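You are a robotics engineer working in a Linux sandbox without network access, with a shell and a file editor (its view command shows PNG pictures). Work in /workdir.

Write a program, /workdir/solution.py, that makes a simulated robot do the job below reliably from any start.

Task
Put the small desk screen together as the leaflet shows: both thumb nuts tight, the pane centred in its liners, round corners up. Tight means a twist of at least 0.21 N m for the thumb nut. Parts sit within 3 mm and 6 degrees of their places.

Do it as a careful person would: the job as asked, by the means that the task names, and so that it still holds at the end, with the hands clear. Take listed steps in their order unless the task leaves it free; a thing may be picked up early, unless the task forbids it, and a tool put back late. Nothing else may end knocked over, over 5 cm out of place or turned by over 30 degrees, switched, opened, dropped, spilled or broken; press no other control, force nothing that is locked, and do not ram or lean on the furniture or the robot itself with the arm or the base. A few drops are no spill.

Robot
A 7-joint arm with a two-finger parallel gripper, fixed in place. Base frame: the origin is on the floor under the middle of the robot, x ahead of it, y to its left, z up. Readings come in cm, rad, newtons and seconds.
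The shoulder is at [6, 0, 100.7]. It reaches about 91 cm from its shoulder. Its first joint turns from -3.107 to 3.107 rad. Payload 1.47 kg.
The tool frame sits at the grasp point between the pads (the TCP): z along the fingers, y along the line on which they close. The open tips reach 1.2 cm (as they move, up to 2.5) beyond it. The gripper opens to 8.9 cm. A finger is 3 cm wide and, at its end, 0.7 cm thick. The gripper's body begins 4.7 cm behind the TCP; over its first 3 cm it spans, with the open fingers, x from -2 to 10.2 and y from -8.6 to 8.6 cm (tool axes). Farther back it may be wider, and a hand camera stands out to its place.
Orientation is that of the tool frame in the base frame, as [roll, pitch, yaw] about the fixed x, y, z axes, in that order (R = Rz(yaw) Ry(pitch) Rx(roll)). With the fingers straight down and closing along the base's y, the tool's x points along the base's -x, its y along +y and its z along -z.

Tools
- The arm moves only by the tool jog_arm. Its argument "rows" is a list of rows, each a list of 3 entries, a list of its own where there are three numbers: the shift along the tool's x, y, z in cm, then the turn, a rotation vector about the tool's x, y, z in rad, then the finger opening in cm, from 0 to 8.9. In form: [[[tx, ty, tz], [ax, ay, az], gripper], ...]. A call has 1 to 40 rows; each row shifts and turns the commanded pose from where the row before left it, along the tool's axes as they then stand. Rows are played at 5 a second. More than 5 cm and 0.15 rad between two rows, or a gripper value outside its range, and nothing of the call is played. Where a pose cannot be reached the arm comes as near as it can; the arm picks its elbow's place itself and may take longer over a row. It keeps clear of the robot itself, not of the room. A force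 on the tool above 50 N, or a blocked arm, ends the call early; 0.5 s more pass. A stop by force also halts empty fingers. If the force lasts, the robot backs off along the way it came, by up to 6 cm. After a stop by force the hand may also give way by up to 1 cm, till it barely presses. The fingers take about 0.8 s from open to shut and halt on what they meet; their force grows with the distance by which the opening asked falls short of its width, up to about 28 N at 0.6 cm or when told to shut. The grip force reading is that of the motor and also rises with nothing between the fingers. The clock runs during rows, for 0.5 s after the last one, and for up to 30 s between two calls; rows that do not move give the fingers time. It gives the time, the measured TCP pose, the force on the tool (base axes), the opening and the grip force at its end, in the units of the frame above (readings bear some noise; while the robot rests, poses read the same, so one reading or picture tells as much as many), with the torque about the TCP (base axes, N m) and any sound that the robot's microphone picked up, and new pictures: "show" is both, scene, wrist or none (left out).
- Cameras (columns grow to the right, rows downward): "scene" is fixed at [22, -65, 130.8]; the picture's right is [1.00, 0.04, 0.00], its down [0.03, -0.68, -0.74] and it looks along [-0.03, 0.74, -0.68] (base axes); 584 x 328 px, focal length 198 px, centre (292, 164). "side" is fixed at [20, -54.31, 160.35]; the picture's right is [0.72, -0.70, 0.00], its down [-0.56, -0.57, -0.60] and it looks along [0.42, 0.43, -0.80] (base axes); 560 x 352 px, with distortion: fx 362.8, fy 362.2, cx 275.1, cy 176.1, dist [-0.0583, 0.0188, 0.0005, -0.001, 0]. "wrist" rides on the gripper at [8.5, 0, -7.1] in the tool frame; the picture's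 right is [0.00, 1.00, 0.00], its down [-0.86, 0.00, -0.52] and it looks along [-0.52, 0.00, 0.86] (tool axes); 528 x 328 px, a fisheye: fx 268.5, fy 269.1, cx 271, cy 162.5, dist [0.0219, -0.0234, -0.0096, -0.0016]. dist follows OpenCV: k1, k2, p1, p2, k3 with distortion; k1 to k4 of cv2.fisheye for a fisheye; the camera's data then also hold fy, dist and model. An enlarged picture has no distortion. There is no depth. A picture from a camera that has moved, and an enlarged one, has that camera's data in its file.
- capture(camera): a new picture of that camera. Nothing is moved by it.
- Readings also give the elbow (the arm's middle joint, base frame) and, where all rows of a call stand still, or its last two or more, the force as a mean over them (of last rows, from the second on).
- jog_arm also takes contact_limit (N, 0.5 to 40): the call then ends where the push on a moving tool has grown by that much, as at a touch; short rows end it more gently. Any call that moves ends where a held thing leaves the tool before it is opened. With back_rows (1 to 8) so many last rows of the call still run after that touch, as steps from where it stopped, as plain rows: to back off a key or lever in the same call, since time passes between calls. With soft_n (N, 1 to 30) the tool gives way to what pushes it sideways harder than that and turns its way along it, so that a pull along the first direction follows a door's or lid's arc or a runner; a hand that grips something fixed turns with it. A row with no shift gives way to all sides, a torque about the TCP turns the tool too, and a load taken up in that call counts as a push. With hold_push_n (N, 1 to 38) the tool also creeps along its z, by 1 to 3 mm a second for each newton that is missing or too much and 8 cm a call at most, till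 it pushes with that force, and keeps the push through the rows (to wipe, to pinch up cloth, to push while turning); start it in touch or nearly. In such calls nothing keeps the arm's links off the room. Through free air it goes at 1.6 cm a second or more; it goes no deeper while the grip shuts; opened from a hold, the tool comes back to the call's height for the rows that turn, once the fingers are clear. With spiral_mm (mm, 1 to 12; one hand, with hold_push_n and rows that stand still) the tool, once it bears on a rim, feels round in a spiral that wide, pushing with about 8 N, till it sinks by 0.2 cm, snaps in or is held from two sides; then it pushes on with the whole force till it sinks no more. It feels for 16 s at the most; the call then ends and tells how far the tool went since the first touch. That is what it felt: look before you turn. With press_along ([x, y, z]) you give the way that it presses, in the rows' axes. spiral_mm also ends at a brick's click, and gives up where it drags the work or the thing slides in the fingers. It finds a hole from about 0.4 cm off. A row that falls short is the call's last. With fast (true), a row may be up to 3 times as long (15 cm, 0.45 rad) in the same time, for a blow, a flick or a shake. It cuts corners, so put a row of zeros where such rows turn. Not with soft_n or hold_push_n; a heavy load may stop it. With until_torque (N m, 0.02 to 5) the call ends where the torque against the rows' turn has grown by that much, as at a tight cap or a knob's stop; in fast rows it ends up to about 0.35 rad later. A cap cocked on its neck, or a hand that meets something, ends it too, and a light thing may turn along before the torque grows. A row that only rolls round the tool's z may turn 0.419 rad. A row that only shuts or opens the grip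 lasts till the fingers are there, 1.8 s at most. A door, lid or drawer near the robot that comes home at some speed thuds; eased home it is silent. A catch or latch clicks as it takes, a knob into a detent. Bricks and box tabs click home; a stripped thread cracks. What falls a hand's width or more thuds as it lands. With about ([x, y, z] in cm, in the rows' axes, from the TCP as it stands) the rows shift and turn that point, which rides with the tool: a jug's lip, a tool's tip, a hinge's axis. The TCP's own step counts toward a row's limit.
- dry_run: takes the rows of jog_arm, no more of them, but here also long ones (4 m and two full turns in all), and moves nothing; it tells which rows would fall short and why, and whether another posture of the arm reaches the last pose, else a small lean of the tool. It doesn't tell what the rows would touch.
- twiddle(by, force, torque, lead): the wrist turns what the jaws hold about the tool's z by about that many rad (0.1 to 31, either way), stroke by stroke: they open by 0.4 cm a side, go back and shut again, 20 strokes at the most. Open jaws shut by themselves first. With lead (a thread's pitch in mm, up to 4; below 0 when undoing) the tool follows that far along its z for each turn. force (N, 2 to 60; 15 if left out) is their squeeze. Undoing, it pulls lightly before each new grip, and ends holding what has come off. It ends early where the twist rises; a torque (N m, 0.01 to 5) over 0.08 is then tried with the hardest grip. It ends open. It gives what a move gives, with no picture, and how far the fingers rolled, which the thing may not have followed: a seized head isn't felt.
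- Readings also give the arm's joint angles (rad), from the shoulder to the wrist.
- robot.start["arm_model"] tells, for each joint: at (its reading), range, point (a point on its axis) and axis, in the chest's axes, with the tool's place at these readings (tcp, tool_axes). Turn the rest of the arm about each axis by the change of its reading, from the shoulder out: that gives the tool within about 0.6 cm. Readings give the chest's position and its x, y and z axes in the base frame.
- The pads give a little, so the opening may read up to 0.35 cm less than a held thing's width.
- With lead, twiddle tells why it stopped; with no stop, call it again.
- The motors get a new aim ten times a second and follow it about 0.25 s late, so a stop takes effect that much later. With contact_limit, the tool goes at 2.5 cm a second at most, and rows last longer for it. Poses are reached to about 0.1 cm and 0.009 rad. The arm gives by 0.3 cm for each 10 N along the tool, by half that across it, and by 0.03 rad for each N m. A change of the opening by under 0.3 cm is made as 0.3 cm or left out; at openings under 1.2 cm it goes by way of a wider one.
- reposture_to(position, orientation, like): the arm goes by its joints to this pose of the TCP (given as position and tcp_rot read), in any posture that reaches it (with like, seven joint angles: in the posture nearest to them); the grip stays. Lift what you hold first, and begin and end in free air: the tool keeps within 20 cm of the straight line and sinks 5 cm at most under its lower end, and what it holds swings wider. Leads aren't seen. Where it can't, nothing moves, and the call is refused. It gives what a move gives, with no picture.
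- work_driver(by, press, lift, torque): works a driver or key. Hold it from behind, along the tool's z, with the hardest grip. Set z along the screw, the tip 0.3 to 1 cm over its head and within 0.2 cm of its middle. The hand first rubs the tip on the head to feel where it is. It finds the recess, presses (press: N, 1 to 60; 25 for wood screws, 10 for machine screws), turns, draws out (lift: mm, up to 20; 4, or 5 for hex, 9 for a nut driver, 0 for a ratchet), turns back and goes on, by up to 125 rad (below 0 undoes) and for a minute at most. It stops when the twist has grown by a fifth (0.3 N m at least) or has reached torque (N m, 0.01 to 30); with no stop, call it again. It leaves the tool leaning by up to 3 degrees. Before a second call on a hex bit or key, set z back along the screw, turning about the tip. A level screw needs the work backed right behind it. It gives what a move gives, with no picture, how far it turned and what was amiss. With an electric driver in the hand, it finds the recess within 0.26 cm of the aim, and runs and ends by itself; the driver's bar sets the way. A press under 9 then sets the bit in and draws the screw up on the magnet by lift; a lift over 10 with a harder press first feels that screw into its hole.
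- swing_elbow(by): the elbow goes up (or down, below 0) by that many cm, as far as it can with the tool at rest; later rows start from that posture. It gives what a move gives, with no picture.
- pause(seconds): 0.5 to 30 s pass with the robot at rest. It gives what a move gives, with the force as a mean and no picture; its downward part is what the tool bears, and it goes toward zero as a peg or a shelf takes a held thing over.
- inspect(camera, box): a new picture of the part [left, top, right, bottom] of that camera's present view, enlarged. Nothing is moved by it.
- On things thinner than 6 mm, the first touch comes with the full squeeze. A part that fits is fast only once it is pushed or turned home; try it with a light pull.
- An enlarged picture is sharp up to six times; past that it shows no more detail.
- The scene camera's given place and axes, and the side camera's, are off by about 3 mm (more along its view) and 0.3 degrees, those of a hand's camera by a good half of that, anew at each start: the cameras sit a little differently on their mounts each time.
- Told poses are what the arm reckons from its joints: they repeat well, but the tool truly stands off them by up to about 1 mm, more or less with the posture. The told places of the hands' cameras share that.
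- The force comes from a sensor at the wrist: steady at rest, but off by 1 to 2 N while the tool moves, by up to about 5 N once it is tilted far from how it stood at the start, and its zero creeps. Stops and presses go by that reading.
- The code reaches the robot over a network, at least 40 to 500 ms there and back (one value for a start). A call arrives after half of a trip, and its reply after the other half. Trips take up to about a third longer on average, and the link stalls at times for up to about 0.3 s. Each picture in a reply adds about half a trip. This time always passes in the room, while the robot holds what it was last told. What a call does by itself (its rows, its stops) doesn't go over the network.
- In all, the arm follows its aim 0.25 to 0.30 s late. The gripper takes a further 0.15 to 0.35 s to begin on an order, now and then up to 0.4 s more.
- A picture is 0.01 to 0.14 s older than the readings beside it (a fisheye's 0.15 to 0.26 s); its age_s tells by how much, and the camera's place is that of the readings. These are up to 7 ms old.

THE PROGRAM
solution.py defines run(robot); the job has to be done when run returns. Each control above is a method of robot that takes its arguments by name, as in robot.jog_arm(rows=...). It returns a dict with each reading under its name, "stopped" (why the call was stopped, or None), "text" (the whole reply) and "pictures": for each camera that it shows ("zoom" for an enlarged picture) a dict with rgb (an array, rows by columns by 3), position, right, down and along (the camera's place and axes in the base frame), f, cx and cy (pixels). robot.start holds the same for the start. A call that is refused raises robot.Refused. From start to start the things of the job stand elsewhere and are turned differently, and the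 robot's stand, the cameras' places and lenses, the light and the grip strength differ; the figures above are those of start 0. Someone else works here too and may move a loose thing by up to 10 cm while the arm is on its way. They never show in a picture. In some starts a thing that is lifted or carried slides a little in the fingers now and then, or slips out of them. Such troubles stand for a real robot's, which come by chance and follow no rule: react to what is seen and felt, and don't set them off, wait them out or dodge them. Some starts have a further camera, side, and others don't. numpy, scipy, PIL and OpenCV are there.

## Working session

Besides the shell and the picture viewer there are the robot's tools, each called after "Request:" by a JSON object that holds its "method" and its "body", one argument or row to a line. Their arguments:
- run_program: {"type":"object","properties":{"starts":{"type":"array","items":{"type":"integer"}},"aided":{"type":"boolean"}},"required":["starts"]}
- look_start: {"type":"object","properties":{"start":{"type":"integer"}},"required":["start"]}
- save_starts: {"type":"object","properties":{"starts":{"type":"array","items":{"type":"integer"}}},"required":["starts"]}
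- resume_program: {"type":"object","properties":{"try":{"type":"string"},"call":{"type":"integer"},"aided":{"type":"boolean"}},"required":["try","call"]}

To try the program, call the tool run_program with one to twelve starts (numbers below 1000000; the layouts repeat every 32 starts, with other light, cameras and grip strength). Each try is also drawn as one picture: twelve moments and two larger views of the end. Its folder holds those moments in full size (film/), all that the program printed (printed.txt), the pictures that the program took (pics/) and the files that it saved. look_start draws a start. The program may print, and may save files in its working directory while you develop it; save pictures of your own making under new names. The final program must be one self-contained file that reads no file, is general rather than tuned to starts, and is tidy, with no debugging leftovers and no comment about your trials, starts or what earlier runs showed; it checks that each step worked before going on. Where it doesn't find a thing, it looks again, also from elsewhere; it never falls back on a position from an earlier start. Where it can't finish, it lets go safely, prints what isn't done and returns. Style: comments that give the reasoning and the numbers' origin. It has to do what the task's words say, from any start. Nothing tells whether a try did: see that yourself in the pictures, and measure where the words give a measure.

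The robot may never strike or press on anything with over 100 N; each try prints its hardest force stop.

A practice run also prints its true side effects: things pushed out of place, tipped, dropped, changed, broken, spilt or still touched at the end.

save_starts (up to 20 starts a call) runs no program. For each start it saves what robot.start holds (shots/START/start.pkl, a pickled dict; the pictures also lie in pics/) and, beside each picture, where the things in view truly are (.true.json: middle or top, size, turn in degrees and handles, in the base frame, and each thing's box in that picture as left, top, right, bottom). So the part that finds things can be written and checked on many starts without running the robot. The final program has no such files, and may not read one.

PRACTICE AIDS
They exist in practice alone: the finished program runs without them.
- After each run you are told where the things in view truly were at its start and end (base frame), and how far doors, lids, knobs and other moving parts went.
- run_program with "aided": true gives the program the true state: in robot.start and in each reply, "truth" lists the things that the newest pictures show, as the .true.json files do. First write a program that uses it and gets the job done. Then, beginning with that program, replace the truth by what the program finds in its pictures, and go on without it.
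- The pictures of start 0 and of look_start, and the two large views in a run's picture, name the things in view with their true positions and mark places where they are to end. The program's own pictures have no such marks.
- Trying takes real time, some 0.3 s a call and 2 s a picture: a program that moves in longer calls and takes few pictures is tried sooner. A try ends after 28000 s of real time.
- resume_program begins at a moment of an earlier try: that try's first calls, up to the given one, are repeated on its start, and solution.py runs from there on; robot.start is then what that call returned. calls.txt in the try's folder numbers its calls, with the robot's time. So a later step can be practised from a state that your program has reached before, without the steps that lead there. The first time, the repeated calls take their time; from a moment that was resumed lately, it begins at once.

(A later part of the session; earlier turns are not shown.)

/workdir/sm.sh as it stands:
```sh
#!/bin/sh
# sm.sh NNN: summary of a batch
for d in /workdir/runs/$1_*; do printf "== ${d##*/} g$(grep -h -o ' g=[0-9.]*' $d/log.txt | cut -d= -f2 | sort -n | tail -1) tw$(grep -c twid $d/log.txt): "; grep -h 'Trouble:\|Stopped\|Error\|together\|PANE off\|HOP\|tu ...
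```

Request:
{"method": "run_program", "body": {
  "starts": [134,136,137,140,144,147,148,151,152,154,155,156],
  "aided": true
}}

```text
start 134: the program ran to its end; ended at 915 s after 381 calls; force stops 0; side effects: none; picture: runs/034_start134/film.png
truly, at the start (base frame, cm): screen foot plate middle [58.5, -17.7, 76.5], turned -86.0 degrees; screen clamp middle [58.9, 20.4, 78.6], turned -82.0 degrees; clamp liner middle [48.8, 22.2, 77.6], turned -76.0 degrees; screen clamp middle [59.2, 11.3, 78.6], turned -93.0 degrees; clamp liner middle [49.0, 17.2, 77.6], turned -108.0 degrees; frosted pane middle [49.9, -45.9, 84.7], turned -1.0 degrees; thumb nut middle [49.2, 11.7, 76.2], turned -88.0 degrees; thumb nut middle [49.4, 6.5, 76.2], turned -88.0 degrees; pane stand middle [49.9, -45.9, 77.2], turned -91.0 degrees; leaflet middle [81.5, -17.5, 88.3], turned -85.0 degrees
truly, at the end (base frame, cm): screen foot plate middle [58.5, -17.7, 76.5], turned -86.0 degrees; screen clamp middle [57.7, -7.7, 79.0], turned -85.0 degrees; clamp liner middle [61.6, -27.5, 80.8], turned 94.0 degrees; screen clamp middle [59.2, -27.7, 79.0], turned -86.0 degrees; clamp liner middle [60.2, -7.5, 80.8], turned 94.0 degrees; frosted pane middle [49.9, -45.9, 84.7], turned -1.0 degrees; thumb nut middle [55.9, -27.9, 78.1], turned 37.0 degrees; thumb nut middle [54.4, -8.0, 78.1], turned -55.0 degrees; leaflet middle [81.5, -17.5, 88.3], turned -85.0 degrees; parts tray middle [55.6, 14.5, 75.5], turned -88.0 degrees; pane stand middle [49.9, -45.9, 77.2], turned -91.0 degrees
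truly, parts that move: spray trigger turns from 0 (shut) to 19 (open) degrees: -0 at the start, -0 to -0 on the way, -0 at the end; spray nozzle turns from 0 (shut) to 90 (open) degrees: 0 at the start, 0 to 0 on the way, 0 at the end

start 136: the program ran to its end; ended at 892 s after 386 calls; force stops 0; side effects: none; picture: runs/034_start136/film.png
truly, at the start (base frame, cm): screen foot plate middle [58.2, -23.0, 76.5], turned -135.0 degrees; screen clamp middle [59.9, 19.0, 78.6], turned -62.0 degrees; clamp liner middle [49.8, 17.3, 77.6], turned -56.0 degrees; screen clamp middle [63.3, 10.6, 78.6], turned -73.0 degrees; clamp liner middle [51.6, 12.7, 77.6], turned -88.0 degrees; frosted pane middle [61.2, -50.4, 84.7], turned -6.0 degrees; thumb nut middle [53.7, 7.6, 76.2], turned -68.0 degrees; thumb nut middle [55.7, 2.8, 76.2], turned -68.0 degrees; parts tray middle [58.8, 12.3, 75.5], turned -68.0 degrees
truly, at the end (base frame, cm): screen foot plate middle [58.2, -23.0, 76.5], turned -135.0 degrees; screen clamp middle [51.0, -30.1, 79.0], turned -135.0 degrees; clamp liner middle [66.9, -17.6, 80.8], turned -134.0 degrees; screen clamp middle [65.1, -15.9, 79.0], turned -135.0 degrees; clamp liner middle [52.8, -31.9, 80.8], turned 45.0 degrees; frosted pane middle [61.2, -50.4, 84.7], turned -6.0 degrees; thumb nut middle [62.8, -13.5, 78.1], turned -61.0 degrees; thumb nut middle [48.7, -27.7, 78.1], turned 57.0 degrees; leaflet middle [87.8, -13.1, 88.3], turned -87.0 degrees; parts tray middle [58.8, 12.3, 75.5], turned -68.0 degrees; pane stand middle [61.2, -50.4, 77.2], turned -96.0 degrees; spray bottle middle [96.4, -48.1, 85.0], turned -71.0 degrees; spray head middle [96.6, -48.6, 88.4], turned -71.0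 degrees
truly, parts that move: spray trigger turns from 0 (shut) to 19 (open) degrees: -0 at the start, -0 to -0 on the way, -0 at the end; spray nozzle turns from 0 (shut) to 90 (open) degrees: 0 at the start, 0 to 0 on the way, 0 at the end

start 137: the program ran to its end; ended at 1054 s after 451 calls; force stops 0; side effects: none; picture: runs/034_start137/film.png
truly, at the start (base frame, cm): screen foot plate middle [69.4, -16.2, 76.5], turned -105.0 degrees; screen clamp middle [69.0, 25.3, 78.6], turned -84.0 degrees; clamp liner middle [59.0, 27.5, 77.6], turned -78.0 degrees; screen clamp middle [69.1, 16.2, 78.6], turned -95.0 degrees; clamp liner middle [59.0, 22.5, 77.6], turned -110.0 degrees; frosted pane middle [61.6, -47.1, 84.7], turned -16.0 degrees; thumb nut middle [59.1, 17.0, 76.2], turned -90.0 degrees; thumb nut middle [59.1, 11.8, 76.2], turned -90.0 degrees
truly, at the end (base frame, cm): screen foot plate middle [69.4, -16.2, 76.5], turned -105.0 degrees; screen clamp middle [66.8, -25.8, 79.0], turned -105.0 degrees; clamp liner middle [69.1, -26.5, 80.8], turned -105.0 degrees; screen clamp middle [71.9, -6.5, 79.0], turned -105.0 degrees; clamp liner middle [74.3, -7.2, 80.8], turned 75.0 degrees; frosted pane middle [61.6, -47.1, 84.7], turned -16.0 degrees; thumb nut middle [68.7, -5.6, 78.1], turned 88.0 degrees; thumb nut middle [63.5, -24.9, 78.1], turned 32.0 degrees; leaflet middle [92.2, -14.6, 88.3], turned -91.0 degrees; parts tray middle [65.6, 19.5, 75.5], turned -90.0 degrees; pane stand middle [61.6, -47.1, 77.2], turned -106.0 degrees
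truly, parts that move: spray trigger turns from 0 (shut) to 19 (open) degrees: -0 at the start, -0 to -0 on the way, -0 at the end; spray nozzle turns from 0 (shut) to 90 (open) degrees: 0 at the start, 0 to 0 on the way, 0 at the end

start 140: the program ran to its end; ended at 1431 s after 517 calls; force stops 0; side effects: none; picture: runs/034_start140/film.png
truly, at the start (base frame, cm): screen foot plate middle [69.4, -14.9, 76.5], turned -98.0 degrees; screen clamp middle [71.5, 26.3, 78.6], turned -83.0 degrees; clamp liner middle [61.5, 28.4, 77.6], turned -77.0 degrees; screen clamp middle [71.6, 17.2, 78.6], turned -94.0 degrees; clamp liner middle [61.5, 23.4, 77.6], turned -109.0 degrees; frosted pane middle [58.6, -45.8, 84.7], turned -2.0 degrees; thumb nut middle [61.6, 17.9, 76.2], turned -89.0 degrees; thumb nut middle [61.7, 12.7, 76.2], turned -89.0 degrees; parts tray middle [68.1, 20.5, 75.5], turned -89.0 degrees
truly, at the end (base frame, cm): screen foot plate middle [69.3, -14.9, 76.5], turned -98.0 degrees; screen clamp middle [70.7, -5.0, 79.0], turned -99.0 degrees; clamp liner middle [70.2, -25.1, 80.8], turned 82.0 degrees; screen clamp middle [67.7, -24.7, 79.0], turned -98.0 degrees; clamp liner middle [70.8, -2.0, 77.4], turned 81.0 degrees; frosted pane middle [58.6, -45.8, 84.7], turned -2.0 degrees; thumb nut middle [67.4, -4.5, 78.1], turned 38.0 degrees; thumb nut middle [64.5, -24.3, 78.1], turned -109.0 degrees; leaflet middle [92.7, -13.6, 88.3], turned -86.0 degrees; parts tray middle [68.1, 20.5, 75.5], turned -89.0 degrees
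truly, parts that move: spray trigger turns from 0 (shut) to 19 (open) degrees: -0 at the start, -0 to -0 on the way, -0 at the end; spray nozzle turns from 0 (shut) to 90 (open) degrees: 0 at the start, 0 to 0 on the way, 0 at the end

start 144: the program ran to its end; ended at 976 s after 406 calls; force stops 0; side effects: none; picture: runs/034_start144/film.png
truly, at the start (base frame, cm): screen foot plate middle [71.4, -10.7, 76.5], turned 82.0 degrees; screen clamp middle [68.8, 31.5, 78.6], turned -72.0 degrees; clamp liner middle [58.5, 31.6, 77.6], turned -66.0 degrees; screen clamp middle [70.6, 22.7, 78.6], turned -83.0 degrees; clamp liner middle [59.5, 26.7, 77.6], turned -98.0 degrees; frosted pane middle [67.7, -40.7, 84.7], turned 28.0 degrees; thumb nut middle [60.7, 21.3, 76.2], turned -78.0 degrees; thumb nut middle [61.8, 16.3, 76.2], turned -78.0 degrees; parts tray middle [66.5, 25.1, 75.5], turned -78.0 degrees
truly, at the end (base frame, cm): screen foot plate middle [71.4, -10.7, 76.5], turned 82.0 degrees; screen clamp middle [72.9, -0.7, 79.0], turned 82.0 degrees; clamp liner middle [70.4, -0.4, 80.8], turned -98.0 degrees; screen clamp middle [70.2, -20.5, 79.0], turned 82.0 degrees; clamp liner middle [67.7, -20.2, 80.8], turned 82.0 degrees; frosted pane middle [67.7, -40.7, 84.7], turned 28.0 degrees; thumb nut middle [76.2, -1.2, 78.1], turned 148.0 degrees; thumb nut middle [73.4, -21.0, 78.1], turned -115.0 degrees; leaflet middle [92.1, -7.6, 88.3], turned -91.0 degrees; parts tray middle [66.5, 25.1, 75.5], turned -78.0 degrees; pane stand middle [67.7, -40.7, 77.2], turned -62.0 degrees
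truly, parts that move: spray trigger turns from 0 (shut) to 19 (open) degrees: -0 at the start, -0 to -0 on the way, -0 at the end

start 147: the program ran to its end; ended at 1192 s after 429 calls; force stops 0; side effects: none; picture: runs/034_start147/film.png
truly, at the start (base frame, cm): screen foot plate middle [63.9, -12.2, 76.5], turned -129.0 degrees; screen clamp middle [67.2, 31.7, 78.6], turned -71.0 degrees; clamp liner middle [56.9, 31.6, 77.6], turned -65.0 degrees; screen clamp middle [69.2, 22.9, 78.6], turned -82.0 degrees; clamp liner middle [58.1, 26.7, 77.6], turned -97.0 degrees; frosted pane middle [65.6, -43.0, 84.7], turned 16.0 degrees; thumb nut middle [59.3, 21.4, 76.2], turned -77.0 degrees; thumb nut middle [60.5, 16.3, 76.2], turned -77.0 degrees
truly, at the end (base frame, cm): screen foot plate middle [63.9, -12.2, 76.5], turned -129.0 degrees; screen clamp middle [70.1, -4.4, 79.0], turned -128.0 degrees; clamp liner middle [59.5, -21.4, 80.8], turned 52.0 degrees; screen clamp middle [57.5, -19.9, 79.0], turned -129.0 degrees; clamp liner middle [72.1, -5.9, 80.8], turned -129.0 degrees; frosted pane middle [65.6, -43.0, 84.7], turned 16.0 degrees; thumb nut middle [67.5, -2.3, 78.1], turned -91.0 degrees; thumb nut middle [55.0, -17.9, 78.1], turned 79.0 degrees; leaflet middle [92.7, -2.2, 88.3], turned -97.0 degrees; parts tray middle [65.1, 25.3, 75.5], turned -77.0 degrees; pane stand middle [65.6, -43.0, 77.2], turned -74.0 degrees; spray bottle middle [101.4, -38.1, 85.0], turned -71.0 degrees; spray head middle [101.6, -38.6, 88.4], turned -71.0 degrees
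truly, parts that move: spray trigger turns from 0 (shut) to 19 (open) degrees: -0 at the start, -0 to -0 on the way, -0 at the end; spray nozzle turns from 0 (shut) to 90 (open) degrees: 0 at the start, 0 to 0 on the way, 0 at the end

start 148: the program ran to its end; ended at 1247 s after 504 calls; force stops 0; side effects: none; picture: runs/034_start148/film.png
truly, at the start (base frame, cm): screen foot plate middle [70.4, -20.0, 76.5], turned 79.0 degrees; screen clamp middle [73.4, 22.8, 78.6], turned -83.0 degrees; clamp liner middle [63.3, 25.0, 77.6], turned -77.0 degrees; screen clamp middle [73.5, 13.8, 78.6], turned -94.0 degrees; clamp liner middle [63.4, 20.0, 77.6], turned -109.0 degrees; frosted pane middle [72.0, -50.5, 84.7], turned -19.0 degrees; thumb nut middle [63.5, 14.5, 76.2], turned -89.0 degrees; thumb nut middle [63.5, 9.3, 76.2], turned -89.0 degrees; parts tray middle [69.9, 17.1, 75.5], turned -89.0 degrees
truly, at the end (base frame, cm): screen foot plate middle [70.4, -20.0, 76.5], turned 79.0 degrees; screen clamp middle [72.4, -10.2, 79.0], turned 79.0 degrees; clamp liner middle [69.9, -9.7, 80.8], turned -101.0 degrees; screen clamp middle [68.7, -29.9, 79.0], turned 78.0 degrees; clamp liner middle [66.2, -29.4, 80.8], turned 78.0 degrees; frosted pane middle [72.0, -50.5, 84.7], turned -19.0 degrees; thumb nut middle [71.9, -30.5, 78.1], turned 20.0 degrees; thumb nut middle [75.6, -10.8, 78.1], turned 41.0 degrees; leaflet middle [96.1, -15.0, 88.3], turned -90.0 degrees; parts tray middle [69.9, 17.1, 75.5], turned -89.0 degrees; pane stand middle [72.0, -50.5, 77.2], turned -109.0 degrees
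truly, parts that move: spray trigger turns from 0 (shut) to 19 (open) degrees: -0 at the start, -0 to -0 on the way, -0 at the end; spray nozzle turns from 0 (shut) to 90 (open) degrees: 0 at the start, 0 to 0 on the way, 0 at the end

start 151: the program ran to its end; ended at 947 s after 400 calls; force stops 0; side effects: none; picture: runs/034_start151/film.png
truly, at the start (base frame, cm): screen foot plate middle [69.8, -4.8, 76.5], turned -101.0 degrees; screen clamp middle [70.1, 36.0, 78.6], turned -87.0 degrees; clamp liner middle [60.2, 38.7, 77.6], turned -81.0 degrees; screen clamp middle [69.7, 27.0, 78.6], turned -98.0 degrees; clamp liner middle [60.0, 33.7, 77.6], turned -113.0 degrees; frosted pane middle [65.9, -37.9, 84.7], turned 19.0 degrees; thumb nut middle [59.7, 28.2, 76.2], turned -93.0 degrees; thumb nut middle [59.5, 23.0, 76.2], turned -93.0 degrees; pane stand middle [65.9, -37.9, 77.2], turned -71.0 degrees
truly, at the end (base frame, cm): screen foot plate middle [69.8, -4.8, 76.5], turned -101.0 degrees; screen clamp middle [71.7, 5.0, 79.0], turned -101.0 degrees; clamp liner middle [74.2, 4.6, 80.8], turned 79.0 degrees; screen clamp middle [67.8, -14.5, 79.0], turned -101.0 degrees; clamp liner middle [70.2, -14.9, 80.8], turned 79.0 degrees; frosted pane middle [65.9, -37.9, 84.7], turned 19.0 degrees; thumb nut middle [64.6, -13.9, 78.1], turned 46.0 degrees; thumb nut middle [68.4, 5.7, 78.1], turned -143.0 degrees; leaflet middle [91.7, 2.8, 88.3], turned -89.0 degrees; parts tray middle [66.3, 30.4, 75.5], turned -93.0 degrees; pane stand middle [65.9, -37.9, 77.2], turned -71.0 degrees
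truly, parts that move: spray trigger turns from 0 (shut) to 19 (open) degrees: -0 at the start, -0 to -0 on the way, -0 at the end

start 152: the program ran to its end; ended at 1061 s after 437 calls; force stops 0; side effects: none; picture: runs/034_start152/film.png
truly, at the start (base frame, cm): screen foot plate middle [53.6, -3.8, 76.5], turned -96.0 degrees; screen clamp middle [59.6, 37.7, 78.6], turned -84.0 degrees; clamp liner middle [49.6, 39.9, 77.6], turned -78.0 degrees; screen clamp middle [59.7, 28.7, 78.6], turned -95.0 degrees; clamp liner middle [49.6, 34.9, 77.6], turned -110.0 degrees; frosted pane middle [55.8, -35.9, 84.7], turned 9.0 degrees; thumb nut middle [49.7, 29.4, 76.2], turned -90.0 degrees; thumb nut middle [49.7, 24.2, 76.2], turned -90.0 degrees; parts tray middle [56.1, 31.9, 75.5], turned -90.0 degrees; leaflet middle [80.5, 0.2, 88.3], turned -91.0 degrees
truly, at the end (base frame, cm): screen foot plate middle [53.6, -3.8, 76.5], turned -96.0 degrees; screen clamp middle [52.3, -13.7, 79.0], turned -96.0 degrees; clamp liner middle [57.1, 5.9, 80.8], turned 84.0 degrees; screen clamp middle [54.7, 6.1, 79.0], turned -96.0 degrees; clamp liner middle [54.8, -13.9, 80.8], turned 84.0 degrees; frosted pane middle [55.8, -35.9, 84.7], turned 9.0 degrees; thumb nut middle [49.1, -13.4, 78.1], turned 76.0 degrees; thumb nut middle [51.3, 6.5, 78.1], turned -21.0 degrees; leaflet middle [80.5, 0.2, 88.3], turned -91.0 degrees; parts tray middle [56.1, 31.9, 75.5], turned -90.0 degrees; pane stand middle [55.8, -35.9, 77.2], turned -81.0 degrees
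truly, parts that move: spray trigger turns from 0 (shut) to 19 (open) degrees: -0 at the start, -0 to -0 on the way, -0 at the end; spray nozzle turns from 0 (shut) to 90 (open) degrees: 0 at the start, 0 to 0 on the way, 0 at the end

start 154: the program ran to its end; ended at 798 s after 365 calls; force stops 0; side effects: none; picture: runs/034_start154/film.png
truly, at the start (base frame, cm): screen foot plate middle [54.7, -21.2, 76.5], turned 78.0 degrees; screen clamp middle [59.0, 21.1, 78.6], turned -85.0 degrees; clamp liner middle [49.0, 23.5, 77.6], turned -79.0 degrees; screen clamp middle [58.9, 12.1, 78.6], turned -96.0 degrees; clamp liner middle [48.9, 18.5, 77.6], turned -111.0 degrees; frosted pane middle [51.8, -53.3, 84.7], turned 10.0 degrees; thumb nut middle [48.9, 13.0, 76.2], turned -91.0 degrees; thumb nut middle [48.8, 7.8, 76.2], turned -91.0 degrees; parts tray middle [55.4, 15.4, 75.5], turned -91.0 degrees
truly, at the end (base frame, cm): screen foot plate middle [54.7, -21.2, 76.5], turned 78.0 degrees; screen clamp middle [56.8, -11.5, 79.0], turned 78.0 degrees; clamp liner middle [54.3, -11.0, 80.8], turned 78.0 degrees; screen clamp middle [52.8, -31.0, 79.0], turned 79.0 degrees; clamp liner middle [50.4, -30.5, 80.8], turned 78.0 degrees; frosted pane middle [51.8, -53.3, 84.7], turned 10.0 degrees; thumb nut middle [55.9, -31.7, 78.1], turned 17.0 degrees; thumb nut middle [60.0, -12.1, 78.1], turned 48.0 degrees; leaflet middle [82.6, -16.7, 88.3], turned -83.0 degrees; parts tray middle [55.4, 15.4, 75.5], turned -91.0 degrees; pane stand middle [51.8, -53.3, 77.2], turned -80.0 degrees
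truly, parts that move: spray trigger turns from 0 (shut) to 19 (open) degrees: -0 at the start, -0 to -0 on the way, -0 at the end; spray nozzle turns from 0 (shut) to 90 (open) degrees: 0 at the start, 0 to 0 on the way, 0 at the end

start 155: the program ran to its end; ended at 923 s after 425 calls; force stops 0; side effects: none; picture: runs/034_start155/film.png
truly, at the start (base frame, cm): screen foot plate middle [65.0, -6.0, 76.5], turned -89.0 degrees; screen clamp middle [65.2, 30.8, 78.6], turned -82.0 degrees; clamp liner middle [55.1, 32.8, 77.6], turned -76.0 degrees; screen clamp middle [65.5, 21.8, 78.6], turned -93.0 degrees; clamp liner middle [55.3, 27.8, 77.6], turned -108.0 degrees; frosted pane middle [60.2, -39.4, 84.7], turned -18.0 degrees; thumb nut middle [55.5, 22.3, 76.2], turned -88.0 degrees; thumb nut middle [55.6, 17.1, 76.2], turned -88.0 degrees; pane stand middle [60.2, -39.4, 77.2], turned -108.0 degrees; leaflet middle [86.0, -2.3, 88.3], turned -88.0 degrees
truly, at the end (base frame, cm): screen foot plate middle [65.0, -6.0, 76.5], turned -90.0 degrees; screen clamp middle [64.9, 4.0, 79.0], turned -89.0 degrees; clamp liner middle [67.4, 4.0, 80.8], turned 91.0 degrees; screen clamp middle [65.1, -16.1, 79.0], turned -90.0 degrees; clamp liner middle [67.6, -16.0, 80.8], turned 90.0 degrees; frosted pane middle [60.2, -39.4, 84.7], turned -18.0 degrees; thumb nut middle [61.7, -16.0, 78.1], turned 43.0 degrees; thumb nut middle [61.5, 4.0, 78.1], turned 125.0 degrees; leaflet middle [86.0, -2.3, 88.3], turned -88.0 degrees; parts tray middle [61.9, 25.0, 75.5], turned -88.0 degrees
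truly, parts that move: spray trigger turns from 0 (shut) to 19 (open) degrees: -0 at the start, -0 to -0 on the way, -0 at the end; spray nozzle turns from 0 (shut) to 90 (open) degrees: 0 at the start, 0 to 0 on the way, 0 at the end

start 156: the program ran to its end; ended at 954 s after 404 calls; force stops 0; side effects: none; picture: runs/034_start156/film.png
truly, at the start (base frame, cm): screen foot plate middle [71.3, -11.8, 76.5], turned 92.0 degrees; screen clamp middle [68.2, 30.5, 78.6], turned -86.0 degrees; clamp liner middle [58.3, 33.1, 77.6], turned -80.0 degrees; screen clamp middle [67.9, 21.5, 78.6], turned -97.0 degrees; clamp liner middle [58.1, 28.1, 77.6], turned -112.0 degrees; frosted pane middle [59.5, -39.1, 84.7], turned 3.0 degrees; thumb nut middle [57.9, 22.6, 76.2], turned -92.0 degrees; thumb nut middle [57.8, 17.4, 76.2], turned -92.0 degrees
truly, at the end (base frame, cm): screen foot plate middle [71.3, -11.8, 76.5], turned 92.0 degrees; screen clamp middle [71.1, -1.9, 79.0], turned 92.0 degrees; clamp liner middle [69.4, -21.8, 80.8], turned -88.0 degrees; screen clamp middle [71.8, -21.8, 79.0], turned 92.0 degrees; clamp liner middle [68.6, -2.0, 80.8], turned 92.0 degrees; frosted pane middle [59.5, -39.1, 84.7], turned 3.0 degrees; thumb nut middle [74.3, -1.7, 78.1], turned -145.0 degrees; thumb nut middle [75.1, -21.7, 78.1], turned -84.0 degrees; leaflet middle [91.3, -7.0, 88.3], turned -95.0 degrees; parts tray middle [64.5, 24.9, 75.5], turned -92.0 degrees; pane stand middle [59.5, -39.1, 77.2], turned -87.0 degrees
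truly, parts that move: spray trigger turns from 0 (shut) to 19 (open) degrees: -0 at the start, -0 to -0 on the way, -0 at the end; spray nozzle turns from 0 (shut) to 90 (open) degrees: 0 at the start, 0 to 0 on the way, 0 at the end
```

```bash
cd /workdir && for d in runs/034_*; do printf "== ${d##*/}: "; grep -h 'Trouble:\|Stopped\|Error\|together\|HOP\|turn up\|DROPPED' $d/log.txt | grep -v 'raise \|forced drop' | sed 's/: stopped in row.*//; s/ yaw.*lean \([0-9]*\)\.[0-9] tool.*/ L\1/; s/DROPPED \(.*\) row.*/D-\1/; s/turn up \[.*\]/up/' | cut -c1-90 | awk '/HOP/{printf "%.1f ", $NF; next} {printf "[%s] ", $0}' | tr -s ' '; echo; done
```

```text
== 034_start134: [D-clamp] 0.1 [D-clamp] 0.1 [D-thumb nut] 0.0 [D-thumb nut] -0.0 [D-liner] [ up L90] [ up L89] -0.2 [D-liner] [ up L86] -0.1 [The screen is put together.] 
== 034_start136: [D-clamp] 0.1 [D-clamp] 0.1 [D-thumb nut] 0.0 [D-thumb nut] 0.1 [D-liner] [ up L84] -0.1 [D-liner] [ up L91] -0.1 [The screen is put together.] 
== 034_start137: [D-clamp] 0.2 [Trouble: the clamp is not where it was seen.] [D-clamp] [ up L103] 0.2 [D-thumb nut] 0.9 0.8 0.2 [D-thumb nut] [ up L179] [ up L89] 0.7 0.7 0.1 [D-liner] [ up L89] -0.1 [D-liner] -0.0 [The screen is put together.] 
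== 034_start140: [D-clamp] [Trouble: the arm fell short of a pose.] 0.2 [Trouble: the part slipped out of the fingers.] 0.1 [D-thumb nut] [ up L15] -0.0 [D-thumb nut] 0.7 0.8 0.1 [D-liner] [ up L90] -0.3 [D-liner] [ up L75] [Trouble: the fingers met something on the way to the liner.] [ up L76] [Trouble: the fingers met something on the way to the liner.] [ up L77] [Trouble: the fingers met something on the way to the liner.] [ up L78] [Trouble: the fingers met something on the way to the liner.] [ up L77] [Trouble: the fingers met something on the way to the liner.] [ up L76] [Trouble: the fingers met something on the way to the liner.] [ up L76] [Trouble: the fingers met something on the way to the liner.] [ up L80] [Trouble: the fingers met something on the way to the liner.] [ up L76] [Trouble: the fingers met something on the way to the liner.] [Stopped: the fingers met something on the way to the liner. Not done: liner 2.] 
== 034_start144: [D-clamp] [ up L90] [ up L90] 2.1 0.1 [D-clamp] 0.1 [D-thumb nut] [ up L46] -0.0 [D-thumb nut] -0.1 [D-liner] [ up L87] -0.3 [D-liner] [ up L90] -0.1 [The screen is put together.] 
== 034_start147: [D-clamp] 0.1 [D-clamp] [ up L92] [Trouble: the clamp is not between the fingers.] [ up L90] 0.1 [D-thumb nut] -0.1 [D-thumb nut] [ up L47] 0.0 [D-liner] [ up L90] -0.3 [D-liner] [ up L0] -0.1 [The screen is put together.] 
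== 034_start148: [D-clamp] 0.1 [D-clamp] 0.1 [D-thumb nut] 0.7 0.2 [D-thumb nut] 0.9 0.8 0.8 0.8 0.8 0.2 [D-liner] -0.2 [ up L177] [Trouble: the fingers met something on the way to the liner.] [ up L175] [Trouble: the fingers met something on the way to the liner.] [ up L89] [Trouble: a move was stopped] [ up L90] [D-liner] [ up L86] [Trouble: the liner is not between the fingers.] [ up L89] -0.1 [The screen is put together.] 
== 034_start151: [D-clamp] [ up L91] 0.1 [D-clamp] [ up L21] -0.2 [D-thumb nut] [ up L180] [ up L90] 0.1 [D-thumb nut] 0.0 [D-liner] -0.2 [D-liner] [ up L0] -0.1 [The screen is put together.] 
== 034_start152: [D-clamp] 0.3 [D-clamp] [Trouble: the part slipped out of the fingers.] 0.3 [Trouble: the thumb nut is not where it was seen.] [D-thumb nut] -0.1 [D-thumb nut] [ up L179] [ up L179] -0.1 [D-liner] -0.5 [ up L85] [D-liner] [ up L78] -0.2 [The screen is put together.] 
== 034_start154: [Trouble: the clamp is not where it was seen.] [D-clamp] 0.1 [D-clamp] [ up L19] 0.1 [D-thumb nut] 0.0 [D-thumb nut] -0.1 [D-liner] -0.2 [D-liner] [ up L90] -0.0 [The screen is put together.] 
== 034_start155: [D-clamp] 0.1 [D-clamp] 0.1 [D-thumb nut] 0.8 0.8 0.1 [D-thumb nut] [ up L179] [ up L90] 0.1 [D-liner] -0.0 [Trouble: the liner is not where it was seen.] [ up L90] [D-liner] [ up L90] -0.1 [The screen is put together.] 
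== 034_start156: [Trouble: the clamp is not where it was seen.] [D-clamp] 0.1 [D-clamp] 0.1 [D-thumb nut] 0.1 [D-thumb nut] 0.9 0.3 [D-liner] -0.2 [D-liner] [ up L88] [Trouble: the arm fell short of a pose.] 0.0 [The screen is put together.] 
```

```bash
cd /workdir && grep -n -B8 -A3 'fell short' runs/034_start140/log.txt runs/034_start156/log.txt | cut -d/ -f3- | cut -c1-330 | grep -v 'vs expected'; for b in 028 029 030; do ./sm.sh $b | cut -c1-150; done
```

```text
log.txt-55-   carry at 2
log.txt-56-FIT 23 at_foot plate foot plate [69.28, -14.84, 75.13] yaw -97.9 lean 0.3 share 0.74
log.txt-57-FIT 24 at_foot plate foot plate [69.28, -14.84, 75.13] yaw -97.9 lean 0.3 share 0.74
log.txt-59-FIT 25 held clamp [64.27, -27.59, 82.99] yaw -98.2 lean 5.0 share 0.65
log.txt-60-FIT 26 held clamp [64.28, -27.59, 82.98] yaw -98.1 lean 5.0 share 0.64
log.txt-61-   in hand change [-0.18 -0.01 -0.41] [-0.11  4.79  0.  ]
log.txt-62-  #65 jog_ n=3  t=195.5 p=[70.03, -26.02, 87.12] F=[0.5, -0.4, -1.8] T=[0.05, 0.07, 0.0] w=3.29 g=28.3 q3,7=-0.8,1.7,-3.1 ['out of reach, approached as far as the arm can: row 2 (row 2: joint 7 at its end (1 is at the shoulder); short by 0.8 cm and 0.017 rad)']
log.txt:63:Trouble: the arm fell short of a pose.
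log.txt-64-t: 195.5 | position: [70.03, -26.02, 87.12] | tcp_rot: [-3.141, -0.051, 2.997] | wrist_force: [0.5, -0.4, -1.8] | wrist_torque: [0.05, 0.07, 0.0] | width: 3.29 | grip_force: 28.3 | joint angles: [-0.757, 1.419, 1.684, 0.689, -1.557, 1.81, -3.054] | elbow: [30.6, -16.09, 105.69] | out of reach, approached as far as the
log.txt-65-  #67 jog_ n=3  t=198.1 p=[69.94, -25.88, 88.58] F=[0.4, -0.5, -1.8] T=[0.07, 0.04, 0.0] w=3.29 g=27.9 q3,7=-0.7,1.7,-3.1 ['out of reach, approached as far as the arm can: row 1 (row 1: joint 7 at its end (1 is at the shoulder); short by 0.5 cm and 0.0 rad)']
log.txt-66-  #68 repo n=0  t=202.7 p=[69.95, -25.87, 89.69] F=[0.4, -0.6, -2.0] T=[0.09, 0.06, 0.01] w=3.29 g=27.8 q3,7=-0.4,0.0,-0.0 
--
log.txt-286-FIT 96 examine liner [55.13, 2.75, 74.92] yaw -1.0 lean 0.3 share 0.85
log.txt-287-FIT 97 examine liner [55.13, 2.75, 74.92] yaw -1.0 lean 0.3 share 0.85
log.txt-288-  #337 jog_ n=7 {'contact_limit': 8} t=772.9 p=[55.13, 2.75, 84.45] F=[-0.7, 0.5, -0.7] T=[-0.09, -0.11, -0.02] w=3.35 g=0.0 q3,7=2.1,-1.9,-1.0 
log.txt-289-FIT 98 liner liner [55.17, 2.72, 74.99] yaw -0.9 lean 0.2 share 0.95
log.txt-290-  #340 jog_ n=9 {'contact_limit': 6} t=776.8 p=[55.1, 2.71, 80.44] F=[-0.6, 0.5, -0.5] T=[-0.08, -0.09, -0.01] w=3.35 g=0.1 q3,7=2.1,-2.0,-0.9 
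log.txt-291-  #342 jog_ n=3 {'contact_limit': 12} t=779.6 p=[55.09, 2.71, 81.48] F=[-0.7, 0.4, -0.7] T=[-0.06, -0.11, -0.02] w=2.11 g=27.7 q3,7=2.1,-2.0,-1.0 
log.txt-292-   carry at 9.5
log.txt-293-  #345 jog_ n=4  t=791.8 p=[68.38, 1.04, 90.96] F=[-0.5, 0.0, -0.5] T=[-0.02, -0.08, -0.01] w=2.11 g=28.0 q3,7=3.1,-3.0,3.1 ['out of reach, approached as far as the arm can: row 3 (row 3: joint 1, 7 at its end (1 is at the shoulder); short by 0.2 cm and 0.07 rad)']
log.txt:294:Trouble: the arm fell short of a pose.
log.txt-295-t: 791.8 | position: [68.38, 1.04, 90.96] | tcp_rot: [3.133, 0.002, -3.011] | wrist_force: [-0.5, 0.0, -0.5] | wrist_torque: [-0.02, -0.08, -0.01] | width: 2.11 | grip_force: 28.0 | joint angles: [3.061, -0.578, -3.014, 1.414, -0.066, 1.154, 3.063] | elbow: [26.29, -1.0, 122.4] | out of reach, approached as far as th
log.txt-296-  #350 jog_ n=11 {'contact_limit': 20} t=800.3 p=[42.07, 0.48, 115.77] F=[-0.6, 0.2, -0.8] T=[-0.03, -0.08, -0.02] w=2.11 g=27.6 q3,7=2.3,-2.5,2.7 
log.txt-297-   carry at 2
== 028_start15 g21.6 tw46: 0.1 0.0 [Trouble: the thumb nut is not where it was seen.] 0.0 0.1 -0.1 -0.2 -0.1 [ PANE off [-0.16, -0.0, 0.14]] [ PANE of
== 028_start52 g21.3 tw46: 0.1 0.1 -0.1 0.0 -0.2 -0.1 -0.1 [ PANE off [-0.21, -0.13, 0.07]] [ PANE off [-0.0, -0.21, 0.02]] [The screen is put togethe
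== 028_start64 g28.4 tw46: 0.1 0.1 0.0 0.0 -0.2 -0.1 0.0 [ PANE off [-0.1, -0.02, 0.11]] [The screen is put together.] 
== 028_start65 g28.6 tw46: 0.1 0.1 -0.0 0.1 -0.3 -0.1 0.1 [ PANE off [-0.03, -0.09, 0.05]] [The screen is put together.] 
== 028_start67 g28.7 tw46: 0.1 0.1 -0.0 0.0 -0.1 -0.2 -0.0 [ PANE off [-0.1, 0.0, 0.14]] [The screen is put together.] 
== 028_start72 g24.7 tw46: 0.1 0.1 -0.1 -0.0 -0.1 -0.1 0.0 [ PANE off [0.14, 0.01, 0.08]] [The screen is put together.] 
== 028_start73 g28.4 tw46: 0.1 0.2 -0.0 0.1 -0.1 -0.1 0.2 [ PANE off [0.01, -0.06, 0.11]] [The screen is put together.] 
== 028_start76 g28.5 tw46: 0.4 0.2 0.0 0.0 -0.2 0.0 -0.0 [ PANE off [0.06, 0.14, 0.04]] [The screen is put together.] 
== 028_start80 g28.6 tw46: 0.1 0.1 -0.0 0.3 -0.1 0.0 0.1 [ PANE off [-0.1, 0.19, 0.28]] [The screen is put together.] 
== 028_start81 g22.8 tw46: 0.1 0.2 -0.0 -0.0 -0.2 -0.2 0.0 [ PANE off [0.05, -0.03, 0.08]] [The screen is put together.] 
== 028_start87 g28.2 tw46: 0.1 0.1 -0.0 0.0 -0.1 -0.1 -0.1 [ PANE off [-0.05, -0.03, 0.06]] [The screen is put together.] 
== 028_start92 g28.4 tw46: 0.1 2.0 0.1 -0.1 -0.1 -0.1 -0.1 0.0 [ PANE off [0.06, 0.02, 0.08]] [The screen is put together.] 
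== 029_start66 g28.5 tw46: [Trouble: the clamp is not where it was seen.] 0.1 0.0 -0.1 -0.0 -0.1 -0.1 0.0 [ PANE off [-0.18, 0.01, 0.12]] [ PANE off [
== 029_start68 g28.9 tw46: 0.1 0.1 0.1 0.6 0.7 -0.0 -0.3 2.6 2.6 -0.1 -0.1 [ PANE off [-0.21, -0.11, 0.04]] [ PANE off [0.03, -0.08, 0.09]] [The scree
== 029_start69 g27.3 tw46: 0.2 0.1 -0.1 -0.1 -0.1 -0.2 -0.3 [ PANE off [0.17, -0.03, 0.05]] [ PANE off [-0.05, -0.04, 0.05]] [The screen is put togeth
== 029_start70 g27.6 tw46: 0.2 0.1 -0.0 -0.1 -0.0 -0.1 [Trouble: the pane is not seen in the fingers.] [Trouble: the pane is not seen in the fingers.]
== 029_start71 g28.7 tw46: 0.1 [Trouble: the clamp is not where it was seen.] 0.1 0.1 -0.1 -0.1 -0.1 [Trouble: the pane is not seen in the fingers.] 3
== 029_start74 g28.4 tw46: 0.2 0.1 -0.1 -0.0 -0.3 -0.2 [Trouble: the pane is not seen in the fingers.] -0.0 0.1 [ PANE off [-0.16, -0.07, 0.1]] [ PANE
== 029_start75 g28.4 tw46: 0.1 0.1 0.0 0.7 0.7 0.0 -0.1 -0.1 [Trouble: the pane is not seen in the fingers.] [Trouble: the pane is not seen in the fin
== 029_start77 g28.3 tw46: 0.1 0.0 -0.2 0.1 -0.1 -0.3 0.1 [ PANE off [0.03, -0.01, 0.1]] [The screen is put together.] 
== 029_start83 g28.3 tw46: 0.1 0.4 -0.0 0.1 0.1 -0.2 -0.1 [ PANE off [-0.24, 0.01, 0.12]] [ PANE off [-0.02, -0.01, 0.11]] [The screen is put together
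== 029_start88 g28.7 tw46: -0.0 0.1 0.0 0.1 -0.1 -0.1 -0.1 [ PANE off [-0.01, -0.03, 0.05]] [The screen is put together.] 
== 029_start90 g28.7 tw46: 0.3 0.2 -0.1 -0.1 -0.2 -0.4 0.0 [ PANE off [-0.03, 0.04, 0.12]] [The screen is put together.] 
== 029_start91 g28.4 tw46: 0.1 0.2 0.0 -0.0 -0.2 -0.1 0.1 [ PANE off [-0.01, 0.02, 0.06]] [The screen is put together.] 
== 030_start102 g21.6 tw46: 0.1 0.0 [Trouble: the part slipped out of the fingers.] [ turn up [51.54, 3.61, 77.54]] [Trouble: a move was stopped] [ tu
== 030_start103 g28.7 tw46: 0.1 0.4 0.0 [Trouble: the part slipped out of the fingers.] -0.0 -0.6 -0.1 0.0 [ PANE off [0.08, -0.12, 0.07]] [The screen
== 030_start106 g28.8 tw46: 0.2 0.1 -0.0 0.1 -0.2 -0.3 0.1 [ PANE off [0.08, 0.3, 0.07]] [The screen is put together.] 
== 030_start107 g28.4 tw46: [Trouble: the clamp is not where it was seen.] [Trouble: the part slipped out of the fingers.] 2.5 0.3 0.4 -0.1 -0.1 -0.1 
== 030_start78 g22.5 tw46: [Trouble: the clamp is not where it was seen.] 0.1 0.1 0.7 0.7 0.1 0.0 -0.1 -0.2 0.1 [ PANE off [0.07, -0.03, 0.07]] [The s
== 030_start82 g26.4 tw46: 0.1 0.1 0.5 -0.1 -0.1 -0.1 -0.2 0.0 [ PANE off [-0.19, -0.08, 0.07]] [ PANE off [0.02, 0.12, 0.28]] [ PANE off [0.01, 0.1, 
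== 030_start85 g27.9 tw0: [Trouble: the part slipped out of the fingers.] [Trouble: the fallen clamp cannot be turned up.] [Trouble: the fallen clamp 
== 030_start86 g28.7 tw46: 0.1 0.1 [Trouble: the thumb nut is not where it was seen.] -0.0 0.0 -0.4 -0.4 0.4 [ PANE off [0.05, 0.02, 0.1]] [The screen
== 030_start89 g28.3 tw46: [Trouble: the clamp is not where it was seen.] 0.1 0.0 -0.1 -0.0 -0.1 -0.1 -0.0 [ PANE off [0.03, -0.01, 0.07]] [The screen
== 030_start93 g28.4 tw46: 0.1 0.1 0.1 0.0 -0.1 -0.2 0.1 [ PANE off [0.06, 0.0, 0.07]] [The screen is put together.] 
== 030_start94 g28.6 tw46: 0.3 [Trouble: the clamp is not where it was seen.] 0.2 0.0 -0.0 -0.3 -0.1 0.0 [ PANE off [0.01, -0.01, 0.08]] [The screen i
== 030_start95 g28.2 tw46: 2.4 0.1 0.1 0.1 0.0 -0.3 -0.1 0.1 [ PANE off [-0.07, -0.05, 0.1]] [The screen is put together.] 
```

```bash
cd /workdir && awk '/DROPPED liner/{c++} c==2' runs/034_start140/log.txt | grep -v 'vs expected\|^t: ' | cut -c1-260 | head -70
```

```text
DROPPED liner row 26 of 32 near [73.43, -1.53, 83.73] yaw -102.4 lean 0.1
  #367 paus n=0 {'seconds': 1.5} t=958.1 p=[73.48, -1.58, 89.21] F=[1.6, 0.2, 0.0] T=[-0.03, 0.26, 0.01] w=3.07 g=0.0 q3,7=-0.3,0.5,-2.8 ['mean force: [1.63, 0.2, -0.11]']
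   TRUTH {'name': 'clamp liner', 'centre': [70.2, -25.1, 80.8], 'size': [2.2, 1.9, 4.5], 'yaw': 82.0, 'tilt': 0, 'foot_top_z': [78.6, 83.1]}
   TRUTH {'name': 'clamp liner', 'centre': [70.9, -2.0, 77.4], 'size': [2.2, 1.9, 4.5], 'yaw': 82.0, 'tilt': 76, 'foot_top_z': [75.7, 79.1]}
Trouble: forced drop.
FIT 105 foot plate foot plate [69.39, -14.91, 75.25] yaw -98.4 lean 0.1 share 0.92
FIT 106 tray tray [67.98, 20.41, 74.58] yaw 90.9 lean 0.0 share 0.97
FIT 107 liner liner [58.25, 23.06, 75.45] yaw 78.1 lean 0.0 share 0.35
FIT 107 liner liner [58.87, 19.17, 75.5] yaw 92.9 lean 0.0 share 0.32
FIT 108 examine liner [71.7, 0.0, 76.87] yaw -107.8 lean 75.8 share 0.92
FIT 109 examine liner [71.7, 0.0, 76.87] yaw -107.8 lean 75.8 share 0.92
   turn up [71.7, 0.0, 76.87] yaw -107.8 lean 75.8 tool [70.7, -2.26, 79.41] yaw -87.6 lean 163.2 -> [56.45, -1.25, 78.01] yaw -0.0 lean 177.8
  #385 jog_ n=8 {'contact_limit': 8} t=1014.2 p=[70.72, -2.31, 84.46] F=[1.3, 0.2, 1.6] T=[-0.02, 0.24, -0.04] w=3.29 g=0.0 q3,7=-0.1,0.2,-0.9 
  #387 jog_ n=12 {'contact_limit': 6} t=1017.2 p=[70.46, -2.18, 84.43] F=[1.1, 1.0, 1.4] T=[-0.02, 0.24, -0.03] w=3.29 g=0.0 q3,7=-0.1,0.2,-0.9 ["stopped in row 4: the force on the tool changed by as much as was asked; the commanded pose now lies on the row's 
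Trouble: the fingers met something on the way to the liner.
FIT 110 foot plate foot plate [69.36, -14.91, 75.26] yaw -98.4 lean 0.1 share 0.92
FIT 111 tray tray [68.28, 20.37, 74.63] yaw 90.9 lean 0.0 share 0.96
FIT 112 liner liner [58.86, 20.11, 75.48] yaw 90.9 lean 0.0 share 0.30
FIT 112 liner liner [77.61, 23.58, 75.51] yaw 92.9 lean 0.0 share 0.26
FIT 113 examine liner [71.71, 0.06, 76.91] yaw -107.8 lean 76.6 share 0.87
FIT 114 examine liner [71.71, 0.06, 76.91] yaw -107.8 lean 76.6 share 0.87
   turn up [71.71, 0.06, 76.91] yaw -107.8 lean 76.6 tool [70.68, -2.27, 79.45] yaw 95.1 lean 164.9 -> [56.62, -1.27, 78.04] yaw -180.0 lean 178.7
  #401 jog_ n=7 {'contact_limit': 8} t=1066.2 p=[70.69, -2.26, 84.44] F=[2.6, 0.4, 1.2] T=[-0.01, 0.25, -0.04] w=3.31 g=0.6 q3,7=0.3,-0.4,1.9 
  #403 jog_ n=12 {'contact_limit': 6} t=1069.3 p=[70.51, -2.21, 84.43] F=[1.0, 0.2, 1.3] T=[-0.05, 0.21, -0.04] w=3.29 g=0.1 q3,7=0.3,-0.4,1.9 ["stopped in row 3: the force on the tool changed by as much as was asked; the commanded pose now lies on the row's l
Trouble: the fingers met something on the way to the liner.
FIT 115 foot plate foot plate [69.37, -14.87, 75.15] yaw -98.4 lean 0.2 share 0.92
FIT 116 tray tray [68.22, 20.68, 74.63] yaw 91.0 lean 0.0 share 0.97
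FIT 117 liner liner [58.83, 19.81, 75.35] yaw 93.8 lean 0.0 share 0.29
FIT 117 liner liner [58.62, 22.98, 75.36] yaw 75.4 lean 0.0 share 0.28
FIT 118 examine liner [71.7, 0.03, 76.88] yaw -108.3 lean 77.0 share 0.90
FIT 119 examine liner [71.7, 0.03, 76.88] yaw -108.3 lean 77.0 share 0.90
   turn up [71.7, 0.03, 76.88] yaw -108.3 lean 77.0 tool [70.18, -3.45, 79.67] yaw -17.5 lean 175.3 -> [55.79, 0.97, 77.92] yaw 90.0 lean 170.2
  #417 jog_ n=7 {'contact_limit': 8} t=1115.0 p=[70.16, -3.4, 84.64] F=[1.5, -0.2, 0.1] T=[0.03, 0.24, 0.0] w=3.29 g=0.0 q3,7=-0.1,0.1,-1.2 
  #419 jog_ n=12 {'contact_limit': 6} t=1118.1 p=[69.97, -3.32, 84.57] F=[0.8, -0.1, 1.5] T=[-0.03, 0.26, -0.01] w=3.24 g=0.1 q3,7=-0.1,0.1,-1.2 ["stopped in row 4: the force on the tool changed by as much as was asked; the commanded pose now lies on the row's
Trouble: the fingers met something on the way to the liner.
FIT 120 foot plate foot plate [69.39, -14.87, 75.25] yaw -98.4 lean 0.3 share 0.93
FIT 121 tray tray [68.12, 20.22, 74.17] yaw 90.9 lean 0.0 share 0.97
FIT 122 liner liner [58.65, 22.95, 75.43] yaw 74.5 lean 0.0 share 0.30
FIT 122 liner liner [58.84, 19.36, 75.44] yaw 92.9 lean 0.0 share 0.30
FIT 123 examine liner [71.69, 0.04, 76.9] yaw -107.9 lean 78.5 share 0.86
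FIT 124 examine liner [71.69, 0.04, 76.9] yaw -107.9 lean 78.5 share 0.86
   turn up [71.69, 0.04, 76.9] yaw -107.9 lean 78.5 tool [70.1, -3.69, 79.79] yaw -93.1 lean 158.0 -> [55.75, 0.96, 78.18] yaw 90.0 lean 169.7
  #433 jog_ n=7 {'contact_limit': 8} t=1169.3 p=[70.14, -3.69, 84.96] F=[1.0, 0.3, 3.2] T=[-0.02, 0.2, -0.07] w=3.24 g=0.1 q3,7=0.1,0.0,-1.0 
  #435 jog_ n=12 {'contact_limit': 6} t=1172.3 p=[69.89, -3.61, 84.93] F=[2.0, -0.5, 1.7] T=[-0.01, 0.24, -0.09] w=3.29 g=0.2 q3,7=0.1,0.0,-1.0 ["stopped in row 3: the force on the tool changed by as much as was asked; the commanded pose now lies on the row's 
Trouble: the fingers met something on the way to the liner.
FIT 125 foot plate foot plate [69.35, -14.87, 75.17] yaw -98.3 lean 0.3 share 0.93
FIT 126 tray tray [68.1, 20.55, 74.22] yaw 90.9 lean 0.0 share 1.00
FIT 127 liner liner [58.52, 22.54, 75.36] yaw 70.9 lean 0.0 share 0.34
FIT 127 liner liner [58.77, 20.03, 75.35] yaw 95.3 lean 0.0 share 0.30
FIT 128 examine liner [71.72, 0.04, 76.92] yaw -108.9 lean 77.3 share 0.86
FIT 129 examine liner [71.72, 0.04, 76.92] yaw -108.9 lean 77.3 share 0.86
   turn up [71.72, 0.04, 76.92] yaw -108.9 lean 77.3 tool [70.15, -3.46, 79.7] yaw -172.7 lean 176.0 -> [55.72, 0.93, 77.94] yaw -90.0 lean 169.3
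  #449 jog_ n=6 {'contact_limit': 8} t=1224.4 p=[70.17, -3.48, 84.69] F=[1.6, -0.2, 0.0] T=[0.04, 0.25, 0.0] w=3.24 g=0.2 q3,7=0.3,-0.5,1.7 
  #451 jog_ n=12 {'contact_limit': 6} t=1227.5 p=[69.94, -3.44, 84.57] F=[0.4, -0.2, 2.0] T=[0.02, 0.21, -0.02] w=3.24 g=0.0 q3,7=0.3,-0.5,1.7 ["stopped in row 4: the force on the tool changed by as much as was asked; the commanded pose now lies on the row's l
Trouble: the fingers met something on the way to the liner.
FIT 130 foot plate foot plate [69.39, -14.86, 75.17] yaw -98.2 lean 0.3 share 0.92
FIT 131 tray tray [68.01, 20.4, 74.57] yaw 90.9 lean 0.0 share 0.97
FIT 132 liner liner [58.69, 23.18, 75.4] yaw 83.7 lean 0.0 share 0.32
FIT 132 liner liner [58.74, 21.32, 75.43] yaw 89.5 lean 0.0 share 0.28
FIT 133 examine liner [71.7, 0.04, 76.88] yaw -108.2 lean 76.6 share 0.87
FIT 134 examine liner [71.7, 0.04, 76.88] yaw -108.2 lean 76.6 share 0.87
   turn up [71.7, 0.04, 76.88] yaw -108.2 lean 76.6 tool [70.47, -2.71, 79.7] yaw 82.3 lean 176.5 -> [55.7, 0.09, 78.13] yaw 90.0 lean 166.2
  #465 jog_ n=6 {'contact_limit': 8} t=1273.1 p=[70.42, -2.72, 84.67] F=[1.5, -0.1, -0.3] T=[0.01, 0.24, 0.01] w=3.31 g=0.1 q3,7=-0.0,-0.0,-1.2 
  #467 jog_ n=11 {'contact_limit': 6} t=1276.1 p=[70.24, -2.55, 84.56] F=[1.0, 0.2, 1.1] T=[-0.03, 0.24, -0.01] w=3.31 g=0.1 q3,7=-0.0,-0.0,-1.2 ["stopped in row 4: the force on the tool changed by as much as was asked; the commanded pose now lies on the row's
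Trouble: the fingers met something on the way to the liner.
FIT 135 foot plate foot plate [69.37, -14.89, 75.17] yaw -98.4 lean 0.4 share 0.93
FIT 136 tray tray [67.99, 20.43, 74.59] yaw 90.9 lean 0.0 share 0.98
FIT 137 liner liner [58.78, 22.93, 75.33] yaw 76.8 lean 0.0 share 0.32
FIT 137 liner liner [58.85, 19.74, 75.36] yaw 90.9 lean 0.0 share 0.31
FIT 138 examine liner [71.72, 0.04, 76.98] yaw -108.1 lean 76.9 share 0.85
```

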